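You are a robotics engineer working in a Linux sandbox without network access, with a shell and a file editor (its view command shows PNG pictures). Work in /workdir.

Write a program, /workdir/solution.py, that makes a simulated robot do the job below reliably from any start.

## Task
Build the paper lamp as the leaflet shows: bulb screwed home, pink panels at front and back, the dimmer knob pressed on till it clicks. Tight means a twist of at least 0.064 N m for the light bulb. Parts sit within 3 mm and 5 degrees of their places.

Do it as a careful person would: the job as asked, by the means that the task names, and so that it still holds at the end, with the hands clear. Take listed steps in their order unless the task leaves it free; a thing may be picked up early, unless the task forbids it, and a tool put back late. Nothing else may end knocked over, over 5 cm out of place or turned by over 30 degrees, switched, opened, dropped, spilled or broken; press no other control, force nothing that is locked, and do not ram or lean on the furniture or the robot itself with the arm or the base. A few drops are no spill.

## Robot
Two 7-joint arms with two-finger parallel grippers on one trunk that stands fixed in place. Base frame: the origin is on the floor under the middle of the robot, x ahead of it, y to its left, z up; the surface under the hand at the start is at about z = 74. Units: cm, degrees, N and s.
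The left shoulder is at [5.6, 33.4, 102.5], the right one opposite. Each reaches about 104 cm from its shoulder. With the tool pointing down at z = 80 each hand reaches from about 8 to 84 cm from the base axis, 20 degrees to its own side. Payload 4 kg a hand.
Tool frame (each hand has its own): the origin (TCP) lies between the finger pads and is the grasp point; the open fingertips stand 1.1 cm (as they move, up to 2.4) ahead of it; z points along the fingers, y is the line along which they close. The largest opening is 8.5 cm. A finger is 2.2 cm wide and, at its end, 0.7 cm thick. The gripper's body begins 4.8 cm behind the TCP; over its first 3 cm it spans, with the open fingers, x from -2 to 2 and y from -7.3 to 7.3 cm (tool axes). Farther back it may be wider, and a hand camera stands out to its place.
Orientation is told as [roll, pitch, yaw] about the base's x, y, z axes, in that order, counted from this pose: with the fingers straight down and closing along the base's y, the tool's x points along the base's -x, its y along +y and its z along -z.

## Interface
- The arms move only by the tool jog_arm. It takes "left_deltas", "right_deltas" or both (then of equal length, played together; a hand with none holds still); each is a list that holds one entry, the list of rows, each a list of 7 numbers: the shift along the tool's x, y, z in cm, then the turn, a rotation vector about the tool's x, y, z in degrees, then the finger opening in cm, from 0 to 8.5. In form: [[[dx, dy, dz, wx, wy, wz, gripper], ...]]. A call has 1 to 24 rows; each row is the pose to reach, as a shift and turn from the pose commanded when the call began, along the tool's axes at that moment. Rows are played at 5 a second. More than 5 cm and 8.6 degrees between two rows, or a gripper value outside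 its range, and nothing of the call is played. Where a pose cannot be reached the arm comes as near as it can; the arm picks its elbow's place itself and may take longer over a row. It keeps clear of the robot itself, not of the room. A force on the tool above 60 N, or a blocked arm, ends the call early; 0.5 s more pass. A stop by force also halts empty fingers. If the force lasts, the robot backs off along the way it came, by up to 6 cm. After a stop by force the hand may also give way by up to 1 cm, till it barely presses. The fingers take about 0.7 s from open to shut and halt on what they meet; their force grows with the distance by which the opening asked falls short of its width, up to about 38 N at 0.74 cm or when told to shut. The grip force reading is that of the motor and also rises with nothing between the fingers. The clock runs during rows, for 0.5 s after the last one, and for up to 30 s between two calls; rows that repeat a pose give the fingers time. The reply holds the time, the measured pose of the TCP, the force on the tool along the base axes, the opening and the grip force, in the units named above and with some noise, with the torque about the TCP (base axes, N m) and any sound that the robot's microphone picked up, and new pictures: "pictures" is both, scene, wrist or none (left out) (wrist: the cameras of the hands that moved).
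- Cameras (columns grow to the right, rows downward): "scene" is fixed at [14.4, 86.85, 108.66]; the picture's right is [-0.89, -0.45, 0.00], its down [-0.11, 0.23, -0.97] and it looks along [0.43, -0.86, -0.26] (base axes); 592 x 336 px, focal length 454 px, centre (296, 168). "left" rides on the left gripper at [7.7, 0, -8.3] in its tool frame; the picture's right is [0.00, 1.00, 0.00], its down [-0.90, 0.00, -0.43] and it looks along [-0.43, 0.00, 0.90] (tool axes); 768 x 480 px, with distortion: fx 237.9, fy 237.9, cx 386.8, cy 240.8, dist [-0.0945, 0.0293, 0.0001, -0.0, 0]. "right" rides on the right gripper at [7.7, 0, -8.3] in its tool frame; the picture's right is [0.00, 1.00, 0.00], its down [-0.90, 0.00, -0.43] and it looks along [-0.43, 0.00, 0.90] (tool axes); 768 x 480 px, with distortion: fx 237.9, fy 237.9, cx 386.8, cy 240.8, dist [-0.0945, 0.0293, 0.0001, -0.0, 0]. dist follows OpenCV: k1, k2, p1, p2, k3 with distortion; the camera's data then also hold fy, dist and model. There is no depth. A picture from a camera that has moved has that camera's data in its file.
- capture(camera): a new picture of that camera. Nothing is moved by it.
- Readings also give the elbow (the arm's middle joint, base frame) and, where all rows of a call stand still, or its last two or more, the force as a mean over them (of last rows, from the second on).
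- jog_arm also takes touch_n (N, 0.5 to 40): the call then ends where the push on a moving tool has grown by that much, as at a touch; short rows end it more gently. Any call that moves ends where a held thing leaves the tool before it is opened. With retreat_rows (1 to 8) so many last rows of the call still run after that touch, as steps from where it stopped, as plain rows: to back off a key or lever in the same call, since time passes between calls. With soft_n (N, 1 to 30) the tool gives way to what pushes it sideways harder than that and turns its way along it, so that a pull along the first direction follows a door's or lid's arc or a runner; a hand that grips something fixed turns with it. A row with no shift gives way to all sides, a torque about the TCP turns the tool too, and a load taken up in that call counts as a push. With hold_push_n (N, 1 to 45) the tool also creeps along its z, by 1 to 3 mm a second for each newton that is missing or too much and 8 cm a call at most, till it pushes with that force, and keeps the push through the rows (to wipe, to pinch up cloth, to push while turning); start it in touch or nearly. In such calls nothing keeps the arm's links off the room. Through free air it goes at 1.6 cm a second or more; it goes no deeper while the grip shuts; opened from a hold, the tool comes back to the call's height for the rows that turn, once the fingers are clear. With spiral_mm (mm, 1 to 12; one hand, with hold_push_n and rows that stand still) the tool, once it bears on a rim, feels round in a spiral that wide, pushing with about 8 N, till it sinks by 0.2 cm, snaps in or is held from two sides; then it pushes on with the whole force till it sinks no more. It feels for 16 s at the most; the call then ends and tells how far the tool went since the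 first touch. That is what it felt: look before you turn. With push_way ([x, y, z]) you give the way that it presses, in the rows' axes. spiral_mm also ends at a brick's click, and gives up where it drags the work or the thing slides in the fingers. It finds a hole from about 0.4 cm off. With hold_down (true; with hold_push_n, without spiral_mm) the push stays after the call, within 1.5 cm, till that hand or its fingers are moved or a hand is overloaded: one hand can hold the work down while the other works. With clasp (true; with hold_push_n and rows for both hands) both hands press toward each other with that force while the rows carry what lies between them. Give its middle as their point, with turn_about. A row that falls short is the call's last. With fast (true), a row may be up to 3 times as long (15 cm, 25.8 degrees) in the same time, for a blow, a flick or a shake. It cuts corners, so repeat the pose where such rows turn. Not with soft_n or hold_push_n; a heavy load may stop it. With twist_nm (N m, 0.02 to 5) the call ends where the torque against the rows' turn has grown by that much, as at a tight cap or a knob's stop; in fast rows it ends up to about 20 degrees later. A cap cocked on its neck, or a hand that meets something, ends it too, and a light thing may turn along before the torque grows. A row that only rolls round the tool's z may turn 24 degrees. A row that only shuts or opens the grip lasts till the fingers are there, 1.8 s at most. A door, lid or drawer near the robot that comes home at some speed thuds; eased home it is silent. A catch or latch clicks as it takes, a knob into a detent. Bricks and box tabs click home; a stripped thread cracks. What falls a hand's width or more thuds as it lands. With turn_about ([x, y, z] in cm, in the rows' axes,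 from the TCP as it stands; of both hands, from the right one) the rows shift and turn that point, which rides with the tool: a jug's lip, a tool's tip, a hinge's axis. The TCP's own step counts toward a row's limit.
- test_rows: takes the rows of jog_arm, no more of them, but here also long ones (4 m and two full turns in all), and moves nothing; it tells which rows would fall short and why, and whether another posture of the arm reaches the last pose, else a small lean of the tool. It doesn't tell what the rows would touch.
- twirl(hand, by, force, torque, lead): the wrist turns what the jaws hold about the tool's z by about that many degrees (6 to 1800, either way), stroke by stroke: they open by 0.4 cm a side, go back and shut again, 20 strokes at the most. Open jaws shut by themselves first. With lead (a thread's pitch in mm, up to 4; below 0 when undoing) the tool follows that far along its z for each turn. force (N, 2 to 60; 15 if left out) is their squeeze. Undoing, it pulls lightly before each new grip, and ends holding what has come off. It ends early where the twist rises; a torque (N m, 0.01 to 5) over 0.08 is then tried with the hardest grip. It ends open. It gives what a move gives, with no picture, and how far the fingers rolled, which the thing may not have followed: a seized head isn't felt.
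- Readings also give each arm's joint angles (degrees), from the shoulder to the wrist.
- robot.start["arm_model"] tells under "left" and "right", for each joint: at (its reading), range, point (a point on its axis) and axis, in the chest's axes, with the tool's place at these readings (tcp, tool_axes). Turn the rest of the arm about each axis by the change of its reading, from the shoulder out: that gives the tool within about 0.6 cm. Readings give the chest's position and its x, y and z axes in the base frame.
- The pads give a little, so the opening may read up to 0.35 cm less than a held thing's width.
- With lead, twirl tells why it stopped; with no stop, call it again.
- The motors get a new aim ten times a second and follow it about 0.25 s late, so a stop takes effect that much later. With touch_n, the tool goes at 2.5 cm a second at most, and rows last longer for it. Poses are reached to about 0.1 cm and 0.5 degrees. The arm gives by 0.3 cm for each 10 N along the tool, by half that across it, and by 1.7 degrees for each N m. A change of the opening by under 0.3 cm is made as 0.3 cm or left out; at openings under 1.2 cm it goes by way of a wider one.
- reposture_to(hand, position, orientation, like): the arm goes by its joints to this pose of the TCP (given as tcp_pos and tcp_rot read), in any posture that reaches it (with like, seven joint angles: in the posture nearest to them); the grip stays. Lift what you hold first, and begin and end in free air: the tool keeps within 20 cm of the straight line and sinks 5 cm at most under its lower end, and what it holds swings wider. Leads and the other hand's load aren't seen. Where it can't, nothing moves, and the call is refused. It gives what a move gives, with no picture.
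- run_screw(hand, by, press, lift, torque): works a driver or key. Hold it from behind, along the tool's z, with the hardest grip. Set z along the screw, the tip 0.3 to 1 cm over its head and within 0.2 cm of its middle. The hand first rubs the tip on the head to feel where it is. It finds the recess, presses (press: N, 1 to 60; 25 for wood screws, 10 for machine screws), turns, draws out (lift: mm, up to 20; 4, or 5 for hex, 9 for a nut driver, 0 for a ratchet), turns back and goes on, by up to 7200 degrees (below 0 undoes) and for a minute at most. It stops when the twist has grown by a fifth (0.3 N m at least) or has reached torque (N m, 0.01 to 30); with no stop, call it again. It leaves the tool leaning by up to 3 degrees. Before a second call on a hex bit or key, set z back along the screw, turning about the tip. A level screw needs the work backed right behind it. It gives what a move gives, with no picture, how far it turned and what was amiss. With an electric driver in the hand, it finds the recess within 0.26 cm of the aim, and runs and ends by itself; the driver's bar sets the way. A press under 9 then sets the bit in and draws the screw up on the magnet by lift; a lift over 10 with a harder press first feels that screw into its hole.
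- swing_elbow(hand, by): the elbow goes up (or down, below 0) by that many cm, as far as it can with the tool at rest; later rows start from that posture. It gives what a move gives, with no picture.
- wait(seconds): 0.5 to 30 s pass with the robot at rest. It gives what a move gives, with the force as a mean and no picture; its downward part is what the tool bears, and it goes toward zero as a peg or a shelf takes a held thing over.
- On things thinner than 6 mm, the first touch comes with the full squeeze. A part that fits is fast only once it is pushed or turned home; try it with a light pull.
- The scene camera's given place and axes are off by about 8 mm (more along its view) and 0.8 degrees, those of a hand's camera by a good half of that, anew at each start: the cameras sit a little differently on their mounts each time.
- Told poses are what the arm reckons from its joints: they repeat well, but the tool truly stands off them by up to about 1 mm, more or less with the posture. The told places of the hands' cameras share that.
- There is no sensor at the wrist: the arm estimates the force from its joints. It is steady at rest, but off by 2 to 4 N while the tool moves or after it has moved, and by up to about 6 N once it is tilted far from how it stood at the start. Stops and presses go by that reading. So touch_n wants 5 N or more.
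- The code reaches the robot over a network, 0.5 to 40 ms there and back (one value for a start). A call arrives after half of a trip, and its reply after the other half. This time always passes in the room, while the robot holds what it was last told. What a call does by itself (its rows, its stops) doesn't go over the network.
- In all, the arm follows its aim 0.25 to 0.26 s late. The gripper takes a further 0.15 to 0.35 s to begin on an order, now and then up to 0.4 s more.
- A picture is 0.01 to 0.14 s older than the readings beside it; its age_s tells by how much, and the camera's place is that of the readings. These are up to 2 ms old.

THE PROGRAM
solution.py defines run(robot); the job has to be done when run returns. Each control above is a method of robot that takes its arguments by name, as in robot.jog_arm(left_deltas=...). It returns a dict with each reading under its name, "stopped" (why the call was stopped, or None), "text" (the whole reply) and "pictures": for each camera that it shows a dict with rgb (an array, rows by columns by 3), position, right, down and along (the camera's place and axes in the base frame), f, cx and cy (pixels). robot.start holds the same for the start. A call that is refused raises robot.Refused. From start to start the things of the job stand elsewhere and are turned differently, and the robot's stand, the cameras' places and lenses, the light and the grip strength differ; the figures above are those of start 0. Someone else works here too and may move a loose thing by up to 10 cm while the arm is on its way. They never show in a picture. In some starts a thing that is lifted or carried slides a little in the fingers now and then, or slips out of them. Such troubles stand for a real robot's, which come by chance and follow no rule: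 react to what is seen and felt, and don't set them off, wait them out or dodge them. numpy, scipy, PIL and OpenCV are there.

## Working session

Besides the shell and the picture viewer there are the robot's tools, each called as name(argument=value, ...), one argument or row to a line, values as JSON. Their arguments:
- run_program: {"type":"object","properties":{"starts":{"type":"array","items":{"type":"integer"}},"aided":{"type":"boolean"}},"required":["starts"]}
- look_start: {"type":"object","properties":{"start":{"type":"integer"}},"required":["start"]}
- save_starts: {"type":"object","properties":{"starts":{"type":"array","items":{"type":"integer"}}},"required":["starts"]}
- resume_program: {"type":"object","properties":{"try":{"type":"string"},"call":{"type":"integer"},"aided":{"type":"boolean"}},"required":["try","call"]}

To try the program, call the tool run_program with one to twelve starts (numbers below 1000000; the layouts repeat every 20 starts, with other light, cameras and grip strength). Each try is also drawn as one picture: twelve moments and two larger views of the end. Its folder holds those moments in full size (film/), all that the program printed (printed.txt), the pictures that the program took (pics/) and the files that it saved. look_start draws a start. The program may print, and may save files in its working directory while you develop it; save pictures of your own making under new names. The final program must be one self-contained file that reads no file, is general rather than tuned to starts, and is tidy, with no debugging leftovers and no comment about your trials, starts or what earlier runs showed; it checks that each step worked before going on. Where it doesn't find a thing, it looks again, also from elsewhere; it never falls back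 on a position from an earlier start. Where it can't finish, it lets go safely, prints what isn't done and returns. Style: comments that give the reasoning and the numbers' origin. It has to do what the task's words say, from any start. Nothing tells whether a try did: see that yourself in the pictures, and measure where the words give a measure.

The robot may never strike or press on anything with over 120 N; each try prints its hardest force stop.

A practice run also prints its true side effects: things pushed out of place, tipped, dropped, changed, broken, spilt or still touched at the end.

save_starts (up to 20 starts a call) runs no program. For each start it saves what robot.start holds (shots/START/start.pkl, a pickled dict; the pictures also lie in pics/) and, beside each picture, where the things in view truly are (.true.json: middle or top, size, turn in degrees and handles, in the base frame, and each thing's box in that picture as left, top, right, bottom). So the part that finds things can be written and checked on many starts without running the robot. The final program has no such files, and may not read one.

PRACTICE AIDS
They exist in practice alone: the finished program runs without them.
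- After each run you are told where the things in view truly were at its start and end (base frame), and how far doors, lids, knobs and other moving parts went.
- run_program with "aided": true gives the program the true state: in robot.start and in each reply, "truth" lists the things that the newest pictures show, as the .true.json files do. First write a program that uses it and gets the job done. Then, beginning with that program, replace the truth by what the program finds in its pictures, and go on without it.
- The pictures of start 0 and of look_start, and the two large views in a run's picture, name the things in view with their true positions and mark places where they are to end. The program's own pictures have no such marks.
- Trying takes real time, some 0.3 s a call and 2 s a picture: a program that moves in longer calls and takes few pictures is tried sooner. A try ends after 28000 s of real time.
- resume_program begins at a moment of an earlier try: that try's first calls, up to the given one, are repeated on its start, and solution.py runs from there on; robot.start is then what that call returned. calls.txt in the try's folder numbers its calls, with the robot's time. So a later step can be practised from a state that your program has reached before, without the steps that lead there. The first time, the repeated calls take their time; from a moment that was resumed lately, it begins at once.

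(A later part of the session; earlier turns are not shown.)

run_program(
  starts=[5000,5001,5004,5006,5010,5012,5016,5017],
  aided=true,
)

```text
start 5000: the program ran to its end; ended at 441 s after 269 calls; force stops 0; side effects: none; picture: runs/038_start5000/film.png
truly, at the start (base frame, cm): grooved post middle [70.1, 30.5, 83.2], turned -92.0 degrees; grooved post middle [69.9, 25.3, 83.2], turned -92.0 degrees; grooved post middle [69.7, 20.1, 83.2], turned -92.0 degrees; grooved post middle [69.5, 14.9, 83.2], turned -92.0 degrees; pink lamp panel middle [64.8, -29.5, 81.5], turned -7.0 degrees; white lamp panel middle [64.2, -34.5, 81.5], turned -7.0 degrees; pink lamp panel middle [63.6, -39.0, 81.5], turned -7.0 degrees; white lamp panel middle [62.9, -44.0, 81.5], turned -7.0 degrees; top frame middle [44.3, 16.4, 74.6], turned 113.0 degrees; lamp lid middle [45.6, 38.5, 75.6], turned -13.0 degrees; light bulb middle [57.0, 11.5, 75.4], turned -174.0 degrees; dimmer knob middle [61.0, -22.2, 74.8], turned -132.0 degrees; lamp plinth middle [55.9, -5.0, 76.2], turned -90.0 degrees; panel holder middle [63.9, -36.8, 75.3], turned -97.0 degrees; post holder middle [69.7, 20.0, 75.1], turned -92.0 degrees
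truly, at the end (base frame, cm): grooved post middle [70.1, 30.5, 83.2], turned -92.0 degrees; grooved post middle [69.9, 25.3, 83.2], turned -92.0 degrees; grooved post middle [69.7, 20.1, 83.2], turned -92.0 degrees; grooved post middle [69.5, 14.9, 83.2], turned -92.0 degrees; pink lamp panel middle [64.8, -29.5, 81.5], turned -7.0 degrees; white lamp panel middle [64.2, -34.5, 81.5], turned -7.0 degrees; pink lamp panel middle [63.6, -39.0, 81.5], turned -7.0 degrees; white lamp panel middle [62.9, -44.0, 81.5], turned -7.0 degrees; top frame middle [44.0, 16.4, 74.6], turned 111.0 degrees; lamp lid middle [45.6, 38.5, 75.6], turned -13.0 degrees; light bulb middle [57.9, -5.0, 79.9], turned 78.0 degrees; dimmer knob middle [61.0, -22.2, 74.8], turned -132.0 degrees; panel holder middle [63.9, -36.8, 75.3], turned -97.0 degrees; post holder middle [69.7, 20.0, 75.1], turned -92.0 degrees; lamp plinth middle [55.9, -5.0, 76.2], turned -90.0 degrees
Stopped: experiment over. Not done: knob, posts, white panels, pink panels, top frame, lid.
calls 269 pictures 48 real 577 cpu 48

start 5001: the program ran to its end; ended at 460 s after 271 calls; force stops 0; side effects: none; picture: runs/038_start5001/film.png
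truly, at the start (base frame, cm): grooved post middle [59.2, 33.3, 83.2], turned -80.0 degrees; grooved post middle [60.1, 28.2, 83.2], turned -80.0 degrees; grooved post middle [61.0, 23.1, 83.2], turned -80.0 degrees; grooved post middle [61.9, 17.9, 83.2], turned -80.0 degrees; pink lamp panel middle [60.0, -29.8, 81.5], turned -30.0 degrees; white lamp panel middle [57.5, -34.1, 81.5], turned -30.0 degrees; pink lamp panel middle [55.2, -38.0, 81.5], turned -30.0 degrees; white lamp panel middle [52.6, -42.4, 81.5], turned -30.0 degrees; top frame middle [33.9, 19.9, 74.6], turned -72.0 degrees; lamp lid middle [40.4, 38.8, 75.6], turned 24.0 degrees; light bulb middle [50.1, 9.1, 75.4], turned -134.0 degrees; dimmer knob middle [33.5, -18.1, 74.8], turned 54.0 degrees; lamp plinth middle [45.9, -5.0, 76.2], turned -90.0 degrees; post holder middle [61.0, 23.0, 75.1], turned -80.0 degrees; lamp leaflet middle [80.3, -1.1, 87.3], turned -95.0 degrees; panel holder middle [56.3, -36.1, 75.3], turned -120.0 degrees
truly, at the end (base frame, cm): grooved post middle [59.2, 33.3, 83.2], turned -80.0 degrees; grooved post middle [60.1, 28.2, 83.2], turned -80.0 degrees; grooved post middle [61.0, 23.1, 83.2], turned -80.0 degrees; grooved post middle [61.9, 17.9, 83.2], turned -80.0 degrees; pink lamp panel middle [60.0, -29.8, 81.5], turned -30.0 degrees; white lamp panel middle [57.5, -34.1, 81.5], turned -30.0 degrees; pink lamp panel middle [55.2, -38.0, 81.5], turned -30.0 degrees; white lamp panel middle [52.6, -42.4, 81.5], turned -30.0 degrees; top frame middle [33.9, 19.9, 74.6], turned -72.0 degrees; lamp lid middle [40.4, 38.8, 75.6], turned 24.0 degrees; light bulb middle [47.9, -5.0, 79.9], turned -157.0 degrees; dimmer knob middle [33.5, -18.1, 74.8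], turned 54.0 degrees; panel holder middle [56.3, -36.1, 75.3], turned -120.0 degrees; post holder middle [61.0, 23.0, 75.1], turned -80.0 degrees; lamp plinth middle [45.9, -5.0, 76.2], turned -90.0 degrees
Setback: the bulb slipped out of the fingers.
Stopped: experiment over. Not done: knob, posts, white panels, pink panels, top frame, lid.
calls 271 pictures 50 real 603 cpu 61

start 5004: the program ran to its end; ended at 408 s after 227 calls; force stops 0; side effects: none; picture: runs/038_start5004/film.png
truly, at the start (base frame, cm): grooved post middle [67.4, 28.9, 83.2], turned -88.0 degrees; grooved post middle [67.5, 23.7, 83.2], turned -88.0 degrees; grooved post middle [67.7, 18.5, 83.2], turned -88.0 degrees; grooved post middle [67.8, 13.3, 83.2], turned -88.0 degrees; pink lamp panel middle [60.9, -20.6, 81.5], turned -6.0 degrees; white lamp panel middle [60.4, -25.6, 81.5], turned -6.0 degrees; pink lamp panel middle [59.9, -30.1, 81.5], turned -6.0 degrees; white lamp panel middle [59.3, -35.1, 81.5], turned -6.0 degrees; top frame middle [41.1, 13.8, 74.6], turned -12.0 degrees; lamp lid middle [45.6, 36.8, 75.6], turned -148.0 degrees; light bulb middle [56.5, 10.2, 75.4], turned -171.0 degrees; dimmer knob middle [47.7, -20.5, 74.8], turned -152.0 degrees; lamp plinth middle [50.9, -5.0, 76.2], turned -90.0 degrees; post holder middle [67.7, 18.4, 75.1], turned -88.0 degrees; panel holder middle [60.1, -27.8, 75.3], turned -96.0 degrees
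truly, at the end (base frame, cm): grooved post middle [67.4, 28.9, 83.2], turned -88.0 degrees; grooved post middle [67.5, 23.7, 83.2], turned -88.0 degrees; grooved post middle [67.7, 18.5, 83.2], turned -88.0 degrees; grooved post middle [67.8, 13.3, 83.2], turned -88.0 degrees; pink lamp panel middle [60.9, -20.6, 81.5], turned -6.0 degrees; white lamp panel middle [60.4, -25.6, 81.5], turned -6.0 degrees; pink lamp panel middle [59.9, -30.1, 81.5], turned -6.0 degrees; white lamp panel middle [59.3, -35.1, 81.5], turned -6.0 degrees; top frame middle [41.1, 13.8, 74.6], turned -12.0 degrees; lamp lid middle [45.6, 36.8, 75.6], turned -148.0 degrees; light bulb middle [52.9, -4.9, 79.9], turned -126.0 degrees; dimmer knob middle [47.7, -20.5, 74.8], turned -152.0 degrees; panel holder middle [60.1, -27.8, 75.3], turned -96.0 degrees; post holder middle [67.7, 18.4, 75.1], turned -88.0 degrees; lamp plinth middle [50.9, -4.9, 76.2], turned -90.0 degrees
Stopped: experiment over. Not done: knob, posts, white panels, pink panels, top frame, lid.
calls 227 pictures 42 real 541 cpu 45

start 5006: the program ran to its end; ended at 387 s after 225 calls; force stops 0; side effects: none; picture: runs/038_start5006/film.png
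truly, at the start (base frame, cm): grooved post middle [58.2, 21.4, 83.2], turned -84.0 degrees; grooved post middle [58.8, 16.3, 83.2], turned -84.0 degrees; grooved post middle [59.3, 11.1, 83.2], turned -84.0 degrees; grooved post middle [59.9, 5.9, 83.2], turned -84.0 degrees; pink lamp panel middle [54.2, -30.6, 81.5], turned -4.0 degrees; white lamp panel middle [53.9, -35.6, 81.5], turned -4.0 degrees; pink lamp panel middle [53.6, -40.1, 81.5], turned -4.0 degrees; white lamp panel middle [53.3, -45.1, 81.5], turned -4.0 degrees; top frame middle [37.5, 3.0, 74.6], turned -168.0 degrees; lamp lid middle [46.1, 28.0, 75.6], turned 7.0 degrees; light bulb middle [60.2, -8.5, 75.4], turned 64.0 degrees; dimmer knob middle [31.6, -30.1, 74.8], turned 103.0 degrees; post holder middle [59.3, 11.0, 75.1], turned -84.0 degrees; lamp plinth middle [45.9, -15.0, 76.2], turned -90.0 degrees; panel holder middle [53.8, -37.8, 75.3], turned -94.0 degrees
truly, at the end (base frame, cm): grooved post middle [58.2, 21.4, 83.2], turned -84.0 degrees; grooved post middle [58.8, 16.3, 83.2], turned -84.0 degrees; grooved post middle [59.3, 11.1, 83.2], turned -84.0 degrees; grooved post middle [59.9, 5.9, 83.2], turned -84.0 degrees; pink lamp panel middle [54.2, -30.6, 81.5], turned -4.0 degrees; white lamp panel middle [53.9, -35.6, 81.5], turned -4.0 degrees; pink lamp panel middle [53.6, -40.1, 81.5], turned -4.0 degrees; white lamp panel middle [53.3, -45.1, 81.5], turned -4.0 degrees; top frame middle [37.5, 3.0, 74.6], turned -168.0 degrees; lamp lid middle [46.1, 28.0, 75.6], turned 7.0 degrees; light bulb middle [47.9, -15.0, 79.9], turned 90.0 degrees; dimmer knob middle [31.6, -30.1, 74.8], turned 103.0 degrees; panel holder middle [53.8, -37.8, 75.3], turned -94.0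 degrees; lamp plinth middle [45.9, -15.0, 76.2], turned -90.0 degrees; post holder middle [59.3, 11.0, 75.1], turned -84.0 degrees; lamp leaflet middle [77.1, -14.3, 87.3], turned -89.0 degrees
Stopped: experiment over. Not done: knob, posts, white panels, pink panels, top frame, lid.
calls 225 pictures 42 real 517 cpu 45

start 5010: the program ran to its end; ended at 391 s after 235 calls; force stops 0; side effects: none; picture: runs/038_start5010/film.png
truly, at the start (base frame, cm): grooved post middle [67.0, 26.4, 83.2], turned -87.0 degrees; grooved post middle [67.2, 21.2, 83.2], turned -87.0 degrees; grooved post middle [67.4, 16.0, 83.2], turned -87.0 degrees; grooved post middle [67.7, 10.8, 83.2], turned -87.0 degrees; pink lamp panel middle [59.5, -23.9, 81.5], turned -10.0 degrees; white lamp panel middle [58.6, -28.8, 81.5], turned -10.0 degrees; pink lamp panel middle [57.8, -33.3, 81.5], turned -10.0 degrees; white lamp panel middle [57.0, -38.2, 81.5], turned -10.0 degrees; top frame middle [37.4, 17.7, 74.6], turned -175.0 degrees; lamp lid middle [43.1, 33.6, 75.6], turned 80.0 degrees; light bulb middle [55.8, 15.9, 75.4], turned 85.0 degrees; dimmer knob middle [45.1, -12.8, 74.8], turned 49.0 degrees; lamp plinth middle [50.9, 0.0, 76.2], turned -90.0 degrees; panel holder middle [58.2, -31.1, 75.3], turned -100.0 degrees; post holder middle [67.4, 15.9, 75.1], turned -87.0 degrees
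truly, at the end (base frame, cm): grooved post middle [67.0, 26.4, 83.2], turned -87.0 degrees; grooved post middle [67.2, 21.2, 83.2], turned -87.0 degrees; grooved post middle [67.4, 16.0, 83.2], turned -87.0 degrees; grooved post middle [67.7, 10.8, 83.2], turned -87.0 degrees; pink lamp panel middle [59.5, -23.9, 81.5], turned -10.0 degrees; white lamp panel middle [58.6, -28.8, 81.5], turned -10.0 degrees; pink lamp panel middle [57.8, -33.3, 81.5], turned -10.0 degrees; white lamp panel middle [57.0, -38.2, 81.5], turned -10.0 degrees; top frame middle [37.4, 17.7, 74.6], turned -175.0 degrees; lamp lid middle [43.1, 33.6, 75.6], turned 80.0 degrees; light bulb middle [52.9, 0.0, 79.9], turned 18.0 degrees; dimmer knob middle [45.1, -12.8, 74.8], turned 49.0 degrees; panel holder middle [58.2, -31.1, 75.3], turned -100.0 degrees; post holder middle [67.4, 15.9, 75.1], turned -87.0 degrees
Stopped: experiment over. Not done: knob, posts, white panels, pink panels, top frame, lid.
calls 235 pictures 42 real 493 cpu 43

start 5012: the program ran to its end; ended at 487 s after 281 calls; force stops 0; side effects: none; picture: runs/038_start5012/film.png
truly, at the start (base frame, cm): grooved post middle [64.3, 31.9, 83.2], turned -92.0 degrees; grooved post middle [64.1, 26.7, 83.2], turned -92.0 degrees; grooved post middle [63.9, 21.5, 83.2], turned -92.0 degrees; grooved post middle [63.7, 16.3, 83.2], turned -92.0 degrees; pink lamp panel middle [58.4, -25.0, 81.5], turned 16.0 degrees; white lamp panel middle [59.8, -29.8, 81.5], turned 16.0 degrees; pink lamp panel middle [61.0, -34.2, 81.5], turned 16.0 degrees; white lamp panel middle [62.4, -39.0, 81.5], turned 16.0 degrees; top frame middle [44.7, 14.2, 74.6], turned -96.0 degrees; lamp lid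 middle [44.0, 36.4, 75.6], turned -19.0 degrees; light bulb middle [59.5, 6.1, 75.4], turned -97.0 degrees; dimmer knob middle [32.9, -13.4, 74.8], turned -153.0 degrees; lamp plinth middle [50.9, -5.0, 76.2], turned -90.0 degrees; post holder middle [63.9, 21.4, 75.1], turned -92.0 degrees; panel holder middle [60.4, -32.0, 75.3], turned -74.0 degrees; lamp leaflet middle [82.7, -16.1, 87.3], turned -94.0 degrees
truly, at the end (base frame, cm): grooved post middle [64.5, 32.2, 83.2], turned -91.0 degrees; grooved post middle [64.4, 27.0, 83.2], turned -91.0 degrees; grooved post middle [64.3, 21.8, 83.2], turned -91.0 degrees; grooved post middle [64.2, 16.7, 83.2], turned -91.0 degrees; pink lamp panel middle [58.4, -25.0, 81.5], turned 16.0 degrees; white lamp panel middle [59.8, -29.8, 81.5], turned 16.0 degrees; pink lamp panel middle [61.0, -34.2, 81.5], turned 16.0 degrees; white lamp panel middle [62.4, -39.0, 81.5], turned 16.0 degrees; top frame middle [44.7, 14.2, 74.6], turned -96.0 degrees; lamp lid middle [44.0, 36.4, 75.6], turned -19.0 degrees; light bulb middle [52.9, -5.1, 79.9], turned 79.0 degrees; dimmer knob middle [32.9, -13.4, 74.8], turned -153.0 degrees; panel holder middle [60.4, -32.0, 75.3], turned -74.0 degrees; post holder middle [64.3, 21.7, 75.1], turned -91.0 degrees; lamp plinth middle [50.9, -5.0, 76.2], turned -90.0 degrees
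Stopped: experiment over. Not done: knob, posts, white panels, pink panels, top frame, lid.
calls 281 pictures 50 real 647 cpu 69

start 5016: the program ran to its end; ended at 414 s after 237 calls; force stops 0; side effects: none; picture: runs/038_start5016/film.png
truly, at the start (base frame, cm): grooved post middle [68.0, 24.8, 83.2], turned -94.0 degrees; grooved post middle [67.6, 19.6, 83.2], turned -94.0 degrees; grooved post middle [67.3, 14.4, 83.2], turned -94.0 degrees; grooved post middle [66.9, 9.2, 83.2], turned -94.0 degrees; pink lamp panel middle [60.7, -20.6, 81.5], turned -3.0 degrees; white lamp panel middle [60.4, -25.6, 81.5], turned -3.0 degrees; pink lamp panel middle [60.1, -30.1, 81.5], turned -3.0 degrees; white lamp panel middle [59.8, -35.1, 81.5], turned -3.0 degrees; top frame middle [41.1, 21.6, 74.6], turned -156.0 degrees; lamp lid middle [48.7, 43.4, 75.6], turned 157.0 degrees; light bulb middle [56.8, 13.9, 75.4], turned -40.0 degrees; dimmer knob middle [33.9, -14.4, 74.8], turned 146.0 degrees; lamp plinth middle [50.9, 0.0, 76.2], turned -90.0 degrees; panel holder middle [60.2, -27.9, 75.3], turned -93.0 degrees; post holder middle [67.3, 14.3, 75.1], turned -94.0 degrees; lamp leaflet middle [85.0, 4.6, 87.3], turned -84.0 degrees
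truly, at the end (base frame, cm): grooved post middle [68.0, 24.8, 83.2], turned -94.0 degrees; grooved post middle [67.6, 19.6, 83.2], turned -94.0 degrees; grooved post middle [67.3, 14.4, 83.2], turned -94.0 degrees; grooved post middle [66.9, 9.2, 83.2], turned -92.0 degrees; pink lamp panel middle [60.7, -20.6, 81.5], turned -3.0 degrees; white lamp panel middle [60.4, -25.6, 81.5], turned -3.0 degrees; pink lamp panel middle [60.1, -30.1, 81.5], turned -3.0 degrees; white lamp panel middle [59.8, -35.1, 81.5], turned -3.0 degrees; top frame middle [41.1, 21.6, 74.6], turned -156.0 degrees; lamp lid middle [48.7, 43.4, 75.6], turned 157.0 degrees; light bulb middle [52.9, -0.2, 79.9], turned -21.0 degrees; dimmer knob middle [33.9, -14.4, 74.8], turned 146.0 degrees; panel holder middle [60.2, -27.9, 75.3], turned -93.0 degrees; post holder middle [67.3, 14.3, 75.1], turned -94.0 degrees
Stopped: experiment over. Not done: knob, posts, white panels, pink panels, top frame, lid.
calls 237 pictures 44 real 557 cpu 57

start 5017: the program ran to its end; ended at 386 s after 217 calls; force stops 0; side effects: none; picture: runs/038_start5017/film.png
truly, at the start (base frame, cm): grooved post middle [56.6, 30.7, 83.2], turned -85.0 degrees; grooved post middle [57.0, 25.5, 83.2], turned -85.0 degrees; grooved post middle [57.4, 20.3, 83.2], turned -85.0 degrees; grooved post middle [57.8, 15.1, 83.2], turned -85.0 degrees; pink lamp panel middle [60.2, -26.1, 81.5], turned 8.0 degrees; white lamp panel middle [60.9, -31.0, 81.5], turned 8.0 degrees; pink lamp panel middle [61.5, -35.6, 81.5], turned 8.0 degrees; white lamp panel middle [62.2, -40.5, 81.5], turned 8.0 degrees; top frame middle [37.9, 10.2, 74.6], turned -103.0 degrees; lamp lid middle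 [70.2, 17.5, 75.6], turned 130.0 degrees; light bulb middle [53.2, 2.1, 75.4], turned -45.0 degrees; dimmer knob middle [35.6, -27.4, 74.8], turned 62.0 degrees; post holder middle [57.4, 20.2, 75.1], turned -85.0 degrees; lamp plinth middle [50.9, -10.0, 76.2], turned -90.0 degrees; panel holder middle [61.2, -33.3, 75.3], turned -82.0 degrees
truly, at the end (base frame, cm): grooved post middle [56.6, 30.7, 83.2], turned -85.0 degrees; grooved post middle [57.0, 25.5, 83.2], turned -85.0 degrees; grooved post middle [57.4, 20.3, 83.2], turned -85.0 degrees; grooved post middle [57.8, 15.1, 83.2], turned -85.0 degrees; pink lamp panel middle [60.2, -26.1, 81.5], turned 8.0 degrees; white lamp panel middle [60.9, -31.0, 81.5], turned 8.0 degrees; pink lamp panel middle [61.5, -35.6, 81.5], turned 8.0 degrees; white lamp panel middle [62.2, -40.5, 81.5], turned 8.0 degrees; top frame middle [37.9, 10.2, 74.6], turned -103.0 degrees; lamp lid middle [70.2, 17.5, 75.6], turned 130.0 degrees; light bulb middle [52.9, -10.1, 79.9], turned 57.0 degrees; dimmer knob middle [35.6, -27.4, 74.8], turned 62.0 degrees; panel holder middle [61.2, -33.3, 75.3], turned -82.0 degrees; post holder middle [57.4, 20.2, 75.1], turned -85.0 degrees; lamp plinth middle [50.9, -10.1, 76.2], turned -91.0 degrees
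Stopped: experiment over. Not done: knob, posts, white panels, pink panels, top frame, lid.
calls 217 pictures 42 real 520 cpu 48
```

```bash
cd /workdir && ls runs | tail -12 && grep -e against -e nudge runs/038*/debug.txt | head -40; awk 'length>100' src/*.py; wc -l src/*.py; cat dev/mk.sh
```

```text
037_start5123
037_start5124
037_start5144
037_start5156
038_start5000
038_start5001
038_start5004
038_start5006
038_start5010
038_start5012
038_start5016
038_start5017
runs/038_start5000/debug.txt:against (np.float64(-0.28), 'top frame')
runs/038_start5000/debug.txt:  nudge bulb True
runs/038_start5001/debug.txt:against (np.float64(-0.01), 'plinth')
runs/038_start5004/debug.txt:against (np.float64(0.81), 'plinth')
runs/038_start5004/debug.txt:  nudge bulb True
runs/038_start5006/debug.txt:against (np.float64(-0.03), 'plinth')
runs/038_start5006/debug.txt:  nudge bulb True
runs/038_start5010/debug.txt:against (np.float64(0.75), 'post holder')
runs/038_start5010/debug.txt:  nudge bulb True
runs/038_start5012/debug.txt:against (np.float64(0.07), 'post holder')
runs/038_start5012/debug.txt:  nudge bulb True
runs/038_start5016/debug.txt:against (np.float64(-0.09), 'plinth')
runs/038_start5017/debug.txt:against (np.float64(-0.04), 'plinth')
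runs/038_start5017/debug.txt:  nudge bulb True
   92 src/a_head.py
  261 src/b_shapes.py
  224 src/c_view.py
  214 src/d_find.py
  299 src/e_hand.py
  735 src/f_job.py
 1825 total
#!/bin/bash
cd /workdir; cat src/[a-z]_*.py "$@" > solution.py; python3 -m py_compile solution.py && wc -l solution.py
```

```bash
cd /workdir && cat src/a_head.py src/b_shapes.py
```

```text
"""Builds the paper lamp in the leaflet's order: bulb, dimmer knob, four posts, two white
panels at the sides, two pink panels at front and back, top frame, lid.

The fits leave one or two millimetres, far less than the error of the cameras' mounts. So
both hand cameras are first calibrated on the plinth, and every part is set in by measuring
it and its seat in one and the same picture, where the remaining errors cancel. Parts are
found by colour and footprint, then located by fitting the edges of a model to the picture.

Units are cm, degrees and N. A pose is a 4 x 4 matrix, in the base frame unless said otherwise.
"""
import contextlib
import copy
import functools
import itertools

import cv2
import numpy as np
from numpy.linalg import inv, norm
from scipy.ndimage import gaussian_filter1d, map_coordinates
from scipy.spatial import ConvexHull
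from scipy.spatial.distance import cdist
from scipy.spatial.transform import Rotation

TABLE_Z = 74.0          # from the task; the calibration on the plinth refines it
UP = np.array([0.0, 0.0, 1.0])


class Unfinished(Exception):
    """A step could not be done; the text says which and why."""


class Setback(Exception):
    """Something is not as it was taken to be; a new look and another try may mend it."""


# ---------------------------------------------------------------------------------- poses

def shift(x=0.0, y=0.0, z=0.0):
    pose = np.eye(4)
    pose[:3, 3] = x, y, z
    return pose


def turn(x=0.0, y=0.0, z=0.0):
    """A turn by the rotation vector (x, y, z)."""
    pose = np.eye(4)
    pose[:3, :3] = cv2.Rodrigues(np.radians([x, y, z]).astype(float))[0]
    return pose


def to_pose(six):
    return shift(*six[:3]) @ turn(*six[3:6])


def to_six(pose):
    return np.r_[pose[:3, 3], Rotation.from_matrix(pose[:3, :3]).as_rotvec(degrees=True)]


def tool_pose(position, roll=0.0, pitch=0.0, yaw=0.0):
    """The tool's pose in the robot's own terms: all angles zero is fingers down."""
    return shift(*position) @ turn(z=yaw) @ turn(y=pitch) @ turn(x=roll) @ turn(y=180)


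def carry(pose, points):
    return np.asarray(points, float) @ pose[:3, :3].T + pose[:3, 3]


def heading(pose):
    return np.degrees(np.arctan2(pose[1, 0], pose[0, 0]))


def lean(pose):
    return np.degrees(np.arccos(np.clip(pose[2, 2], -1, 1)))


def angle_between(one, two):
    """The angle of the turn that leads from one pose to the other."""
    return np.degrees(np.arccos(np.clip((np.sum(one[:3, :3] * two[:3, :3]) - 1) / 2, -1, 1)))


def raised(pose, height):
    return shift(z=height) @ pose


def levelled(pose):
    return shift(*pose[:3, 3]) @ turn(z=heading(pose))


def unit(vectors):
    return vectors / (norm(vectors, axis=-1, keepdims=True) + 1e-12)


# --------------------------------------------------------------------------------- shapes

class Solid:
    """A convex body: its planes for casting rays, and samples along its edges."""

    def __init__(self, corners, spacing=0.5):
        hull = ConvexHull(corners)
        self.corners = hull.points[hull.vertices]
        self.low, self.high = hull.min_bound, hull.max_bound
        self.planes = np.unique(hull.equations.round(6), axis=0)
        face, slot = np.divmod(np.arange(3 * len(hull.simplices)), 3)
        other = hull.neighbors[face, slot]
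        one, two = hull.equations[face, :3], hull.equations[other, :3]
        real = (face < other) & ((one * two).sum(1) < 0.9999)
        start = hull.points[hull.simplices[face, (slot + 1) % 3]][real]
        run = hull.points[hull.simplices[face, (slot + 2) % 3]][real] - start
        count = np.maximum(1, np.round(norm(run, axis=1) / spacing)).astype(int)
        edge = np.repeat(np.arange(len(count)), count)
        share = (np.arange(len(edge)) - (np.cumsum(count) - count)[edge] + 0.5) / count[edge]
        self.points = start[edge] + run[edge] * share[:, None]
        self.tangents = unit(run)[edge]
        self.normals = one[real][edge], two[real][edge]

    def blocks(self, eye, points, reach=1.0):
        """Which rays from the eye meet the body within `reach` times the way to the points."""
        rate = (points - eye) @ self.planes[:, :3].T
        with np.errstate(divide="ignore", invalid="ignore"):
            when = -(self.planes[:, :3] @ eye + self.planes[:, 3]) / rate
        enter = np.where(rate < 0, when, 0.0).max(1, initial=0.0)
        return enter < np.where(rate >= 0, when, reach).min(1, initial=reach)

    def gap(self, points):
        """The points' distance from the body's bounding box; below zero inside it."""
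        beyond = np.maximum(self.low - points, points - self.high)
        return norm(np.maximum(beyond, 0), axis=-1) + np.minimum(beyond.max(-1), 0)


def box(xs, ys, zs):
    return Solid(list(itertools.product(xs, ys, zs)))


def square_stack(profile):
    """A body of square section; the profile lists (height, half width)."""
    return Solid([(a * h, b * h, z) for z, h in profile for a in (-1, 1) for b in (-1, 1)])


def lathe(profile, x=0.0, sides=28):
    """A body of revolution; the profile lists (height, radius)."""
    angles = np.arange(sides) * 2 * np.pi / sides
    return Solid([(x + r * np.cos(a), r * np.sin(a), z) for z, r in profile for a in angles], 0.3)


def line_mark(start, end, out, facing, darker=True, material="dark", spacing=0.5, margin=0.2):
    """Samples of an edge that shows within a face. `out` points from the material across the
    edge, where it may be known to get darker. Ends are left out, since blur rounds corners."""
    start, end = np.array(start, float), np.array(end, float)
    length = norm(end - start)
    places = np.linspace(margin, length - margin, max(2, int(length / spacing))) / length
    return [(start + (end - start) * t, unit(end - start), out, facing, darker, material)
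            for t in places]


def rectangle_mark(x, y, z, half_x, half_y, hole, material, darker=True, shortest=0.0):
    """The rim of a hole or dark patch in a level face, or else the outline of that face."""
    marks = []
    for a, b in ((1, 0), (0, 1), (-1, 0), (0, -1)):
        middle = np.array([x + a * half_x, y + b * half_y, z])
        half = np.array([b * half_x, a * half_y, 0.0])
        if norm(half) > shortest:
            out = np.array([a, b, 0.0]) * (-1 if hole else 1)
            marks += line_mark(middle - half, middle + half, out, UP, hole and darker, material,
                               0.3 if norm(half) < 1 else 0.7, 0.3)
    return marks


def circle_mark(z, radius, hole, material, darker=True):
    angles = np.arange(20) * np.pi / 10
    spokes = np.c_[np.cos(angles), np.sin(angles), 0 * angles]
    return [(radius * s + z * UP, np.cross(UP, s), -s if hole else s, UP, darker, material)
            for s in spokes]


class Shape:
    """What a thing looks like: solids and marks on their faces. The first solids are matched
    by their outline too, as many as `outlined` names materials for."""

    def __init__(self, solids, marks=(), outlined=()):
        self.solids, self.outlined = solids, outlined
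        self.marks = [np.array(column) for column in zip(*marks)]
        self.corners = np.vstack([solid.corners for solid in solids])
        self.outline = np.vstack([solid.points for solid in solids])
        self.middle = (self.corners.min(0) + self.corners.max(0)) / 2
        self.radius = norm(self.corners - self.middle, axis=1).max()

    def blocks(self, eye, points, reach=1.0):
        return np.any([solid.blocks(eye, points, reach) for solid in self.solids], axis=0)

    def gap(self, points):
        return np.min([solid.gap(points) for solid in self.solids], axis=0)

    def edges(self, eye):
        """The edge samples seen from `eye`: points, tangents, out, darker, material."""
        groups = []
        for solid, material in zip(self.solids, self.outlined):
            one, two = solid.normals
            sight = unit(eye - solid.points)
            rim = (one * sight).sum(1) * (two * sight).sum(1) < 0
            points, out = solid.points[rim], unit(one + two)[rim]
            free = ~self.blocks(eye, points + 0.04 * out)
            groups.append((points[free], solid.tangents[rim][free], out[free],
                           np.zeros(free.sum(), bool), np.full(free.sum(), material)))
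        if self.marks:
            points, tangents, out, facing, darker, material = self.marks
            free = (facing * unit(eye - points)).sum(1) > 0.2
            free &= ~self.blocks(eye, points + 0.03 * facing)
            groups.append([column[free] for column in (points, tangents, out, darker, material)])
        return [np.concatenate(column) for column in zip(*groups)]


# The kit's sizes were measured in calibrated close-ups of its parts.
CORNERS = ((1, -1), (1, 1), (-1, -1), (-1, 1))      # back before front, right before left
POST_PITCH = 5.2        # the posts stand this far from the socket, along both axes
POST_BODY, TENON = 14.0, 1.6
PLINTH_THICK, SOCKET_TOP, SHAFT_X, SHAFT_TOP = 2.6, 1.8, -9.2, 1.4
PANEL_HALF, PANEL_HIGH = 4.65, 13.9
FRAME_THICK, LID_LIP, KNOB_HIGH = 1.2, 0.6, 1.7
GLOBE, BULB_TIP = 1.75, 4.65    # the globe's radius; from its middle to the end of the cap
HOLDER_THICK, RACK_THICK, RACK_DEPTH = 2.2, 2.6, 2.0
HOLDER_SLOTS = (5.1, -0.1, -5.3, -10.5)
BULB_SLOT = 10.7
RACK_SLOTS = (-7.2, -2.4, 2.4, 7.2)
WRIST = 30.95           # from the TCP back to the wrist's middle, by the robot's arm model


def corner_holes(z, half):
    return [mark for a, b in CORNERS for mark in
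            rectangle_mark(a * POST_PITCH, b * POST_PITCH, z, half, half, True, "dark")]


def groove_marks():
    """The lips of the 0.55 cm groove in each face of a post."""
    marks = []
    for a, b in ((1, 0), (0, 1), (-1, 0), (0, -1)):
        facing, across = np.array([a, b, 0.0]), np.array([-b, a, 0.0])
        for side in (-1, 1):
            foot = facing + side * 0.275 * across
            marks += line_mark(foot, foot + POST_BODY * UP, -side * across, facing, spacing=1.0)
    return marks


def lid_slots():
    """The two rings of dark slots on the lid."""
    return [mark for distance, half in ((2.16, 1.6), (3.17, 2.6))
            for a, b in ((1, 0), (0, 1), (-1, 0), (0, -1))
            for mark in rectangle_mark(a * distance, b * distance, 0.4, 0.15 if a else half,
                                       0.15 if b else half, True, "light", shortest=0.5)]


# Origins: plinth, the socket's axis on the top face, x to the back; post, its lower shoulder;
# panel, the middle of its lower edge; frame and knob, the underside; lid, the underside of its
# plate; bulb, the globe's middle, z away from the cap; holder and rack, the top face;
# leaflet, the middle of its foot.
PLINTH = Shape([box((-11.5, 7.5), (-7.5, 7.5), (-PLINTH_THICK, 0)),
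                lathe([(0, 1.4), (SOCKET_TOP, 1.4)], sides=12),
                lathe([(0, 0.3), (SHAFT_TOP, 0.3)], SHAFT_X, 6)],
               rectangle_mark(-2, 0, 0, 9.5, 7.5, False, "dark") + corner_holes(0, 0.5)
               + circle_mark(SOCKET_TOP, 1.4, False, "white")
               + circle_mark(SOCKET_TOP, 0.85, True, "white"))
POST = Shape([square_stack([(0, 1), (POST_BODY, 1)]),
              square_stack([(-TENON, 0.3), (0.25 - TENON, 0.45),
                            (POST_BODY + TENON - 0.25, 0.45), (POST_BODY + TENON, 0.3)])],
             groove_marks(), ("dark", "dark"))
PANEL = Shape([box((-PANEL_HALF, PANEL_HALF), (-0.2, 0.2), (0, PANEL_HIGH))], (), ("light",))
FRAME = Shape([box(*pair, (0, FRAME_THICK)) for rail in ((4, 6.6), (-6.6, -4))
               for pair in ((rail, (-6.6, 6.6)), ((-6.6, 6.6), rail))],
              rectangle_mark(0, 0, FRAME_THICK, 6.6, 6.6, False, "dark")
              + rectangle_mark(0, 0, FRAME_THICK, 4, 4, True, "dark", darker=False)
              + corner_holes(FRAME_THICK, 0.55))
LID = Shape([square_stack([(0, 4.5), (0.4, 4.5)]), square_stack([(-LID_LIP, 3.9), (0, 3.9)]),
             lathe([(0.4, 0.8), (1.9, 1.15), (2.7, 1.15)], sides=10)],
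            rectangle_mark(0, 0, 0.4, 4.5, 4.5, False, "light") + lid_slots())
BULB = Shape([lathe([(GLOBE * np.sin(a), GLOBE * np.cos(a))
                     for a in np.radians(np.arange(85, -20, -10))] + [(-3.05, 0.76)]),
              lathe([(-3.05, 0.74), (0.2 - BULB_TIP, 0.74), (-BULB_TIP, 0.54)], sides=16)],
             (), ("white",))     # the chrome cap mirrors its background
KNOB = Shape([lathe([(0, 1.28), (1.55, 1.28), (KNOB_HIGH, 1.15)])], (), ("brass",))
HOLDER = Shape([box((-13, 13), (-3.5, 3.5), (-HOLDER_THICK, 0))],
               rectangle_mark(BULB_SLOT, 0, 0, 0.85, 0.85, True, "light"), ("light",))
RACK = Shape([box((-10, 10), (-5.6, 5.6), (-RACK_THICK, 0))], (), ("light",))
LEAFLET = Shape([box((0, 7), (-21, 21), (0, 29.7))],
                line_mark((0, -21, 0), (0, 21, 0), -UP, (-1, 0, 0), False, "white", 1.0)
                + [mark for y in (-21, 21) for mark in
                   line_mark((0, y, 0), (0, y, 5), (0, y / 21, 0), (-1, 0, 0), False, "white")])


class Thing:
    """A shape somewhere. It goes along with its carrier: a holder, a hand or the plinth."""

    def __init__(self, name, shape, local=None, carrier=None):
        self.name, self.shape, self.local, self.carrier = name, shape, local, carrier
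        self.stands_true = False    # whether its edges may count as its carrier's own

    @property
    def pose(self):
        return self.carrier.pose @ self.local if self.carrier else self.local

    @pose.setter
    def pose(self, pose):
        self.local = inv(self.carrier.pose) @ pose if self.carrier else pose

    def gap(self, points):
        return self.shape.gap(carry(inv(self.pose), points))

    def pass_to(self, carrier):
        pose = self.pose
        self.carrier = carrier
        self.pose = pose


def room_about(points, things):
    return min(thing.gap(points).min() for thing in things)


def fingertip(opening):
    """How far the fingertips stand ahead of the TCP: they swing on links 5.7 cm long, from
    the task's 1.1 cm when open to 2.4 cm."""
    return np.sqrt(5.7 ** 2 - (opening / 2 - 0.55) ** 2) - 3.27


def hand_shape(opening):
    """The gripper, slightly generous, as it hides things from the cameras."""
    tip, pad = fingertip(opening), opening / 2
    body = [box((-2.1, 2.1), (-3.8, 3.8), (-8.5, -5.2)),
            lathe([(-7.9, 3.9), (-WRIST, 4.7)], sides=10)]
    # A finger and its two links, each as its half width and its section in y and z.
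    links = ((1.15, [(pad - 0.02, tip + 0.1), (pad + 0.85, tip + 0.1), (pad + 1.6, tip - 1.9),
                     (pad + 1.6, tip - 4), (pad - 0.02, tip - 4)]),
             (2.1, [(pad, tip - 4.3), (pad + 0.7, tip - 3.7), (pad + 1.6, tip - 4.3),
                    (2.2, -8.6), (0.4, -8.6)]),
             (1.4, [(pad + 0.7, tip - 3.0), (pad + 3.1, tip - 4.4), (pad + 3.3, tip - 5.6),
                    (pad / 3 + 6.0, -9.5), (3, -10), (pad + 0.7, tip - 5)]))
    return Shape(body + [Solid([(x, side * y, z) for y, z in section for x in (-half, half)], 9.0)
                         for side in (-1, 1) for half, section in links])


def hand_balls(opening):
    """The hand as balls (x, y, z, radius) for keeping clear: the fingers' pads and links, the
    body and wrist, the camera on the +x side and a cable plug opposite."""
    tip, inner = fingertip(opening), opening / 2
    finger = [(0.7, inner + 0.4, tip - back, 0.4) for back in (0.4, 1.1, 1.8, 2.6, 3.4)]
    finger += [(0.8, inner + out, tip - back, 0.55)
               for out, back in ((0.95, 2.4), (1.05, 3.4), (1.8, 4.4), (2.55, 5.1))]
    finger += [(1.4, inner + 0.8, tip - 4.5, 0.6), (1.4, inner / 2 + 1.1, tip / 2 - 6.1, 0.7),
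               (0.6, inner * 0.7 + 3.6, tip / 2 - 6.9, 0.9), (0.6, inner / 3 + 4.8, -8.7, 0.9)]
    body = [(0, -1.7, -6.9, 2.1), (0, 1.7, -6.9, 2.1), (0, 0, -11, 4.2), (-4.3, 0, -9.7, 1.8),
            (7.3, 0, -9.6, 2.3), (4.5, 0, -11.5, 2.2), (5.6, -1.5, -15.5, 3), (5.6, 1.5, -15.5, 3)]
    body += [(0, 0, -back, 5) for back in np.linspace(15, WRIST, 5)]
    return np.array(body + [(a * x, b * y, z, r) for x, y, z, r in finger
                            for a in (-1, 1) for b in (-1, 1)])
```

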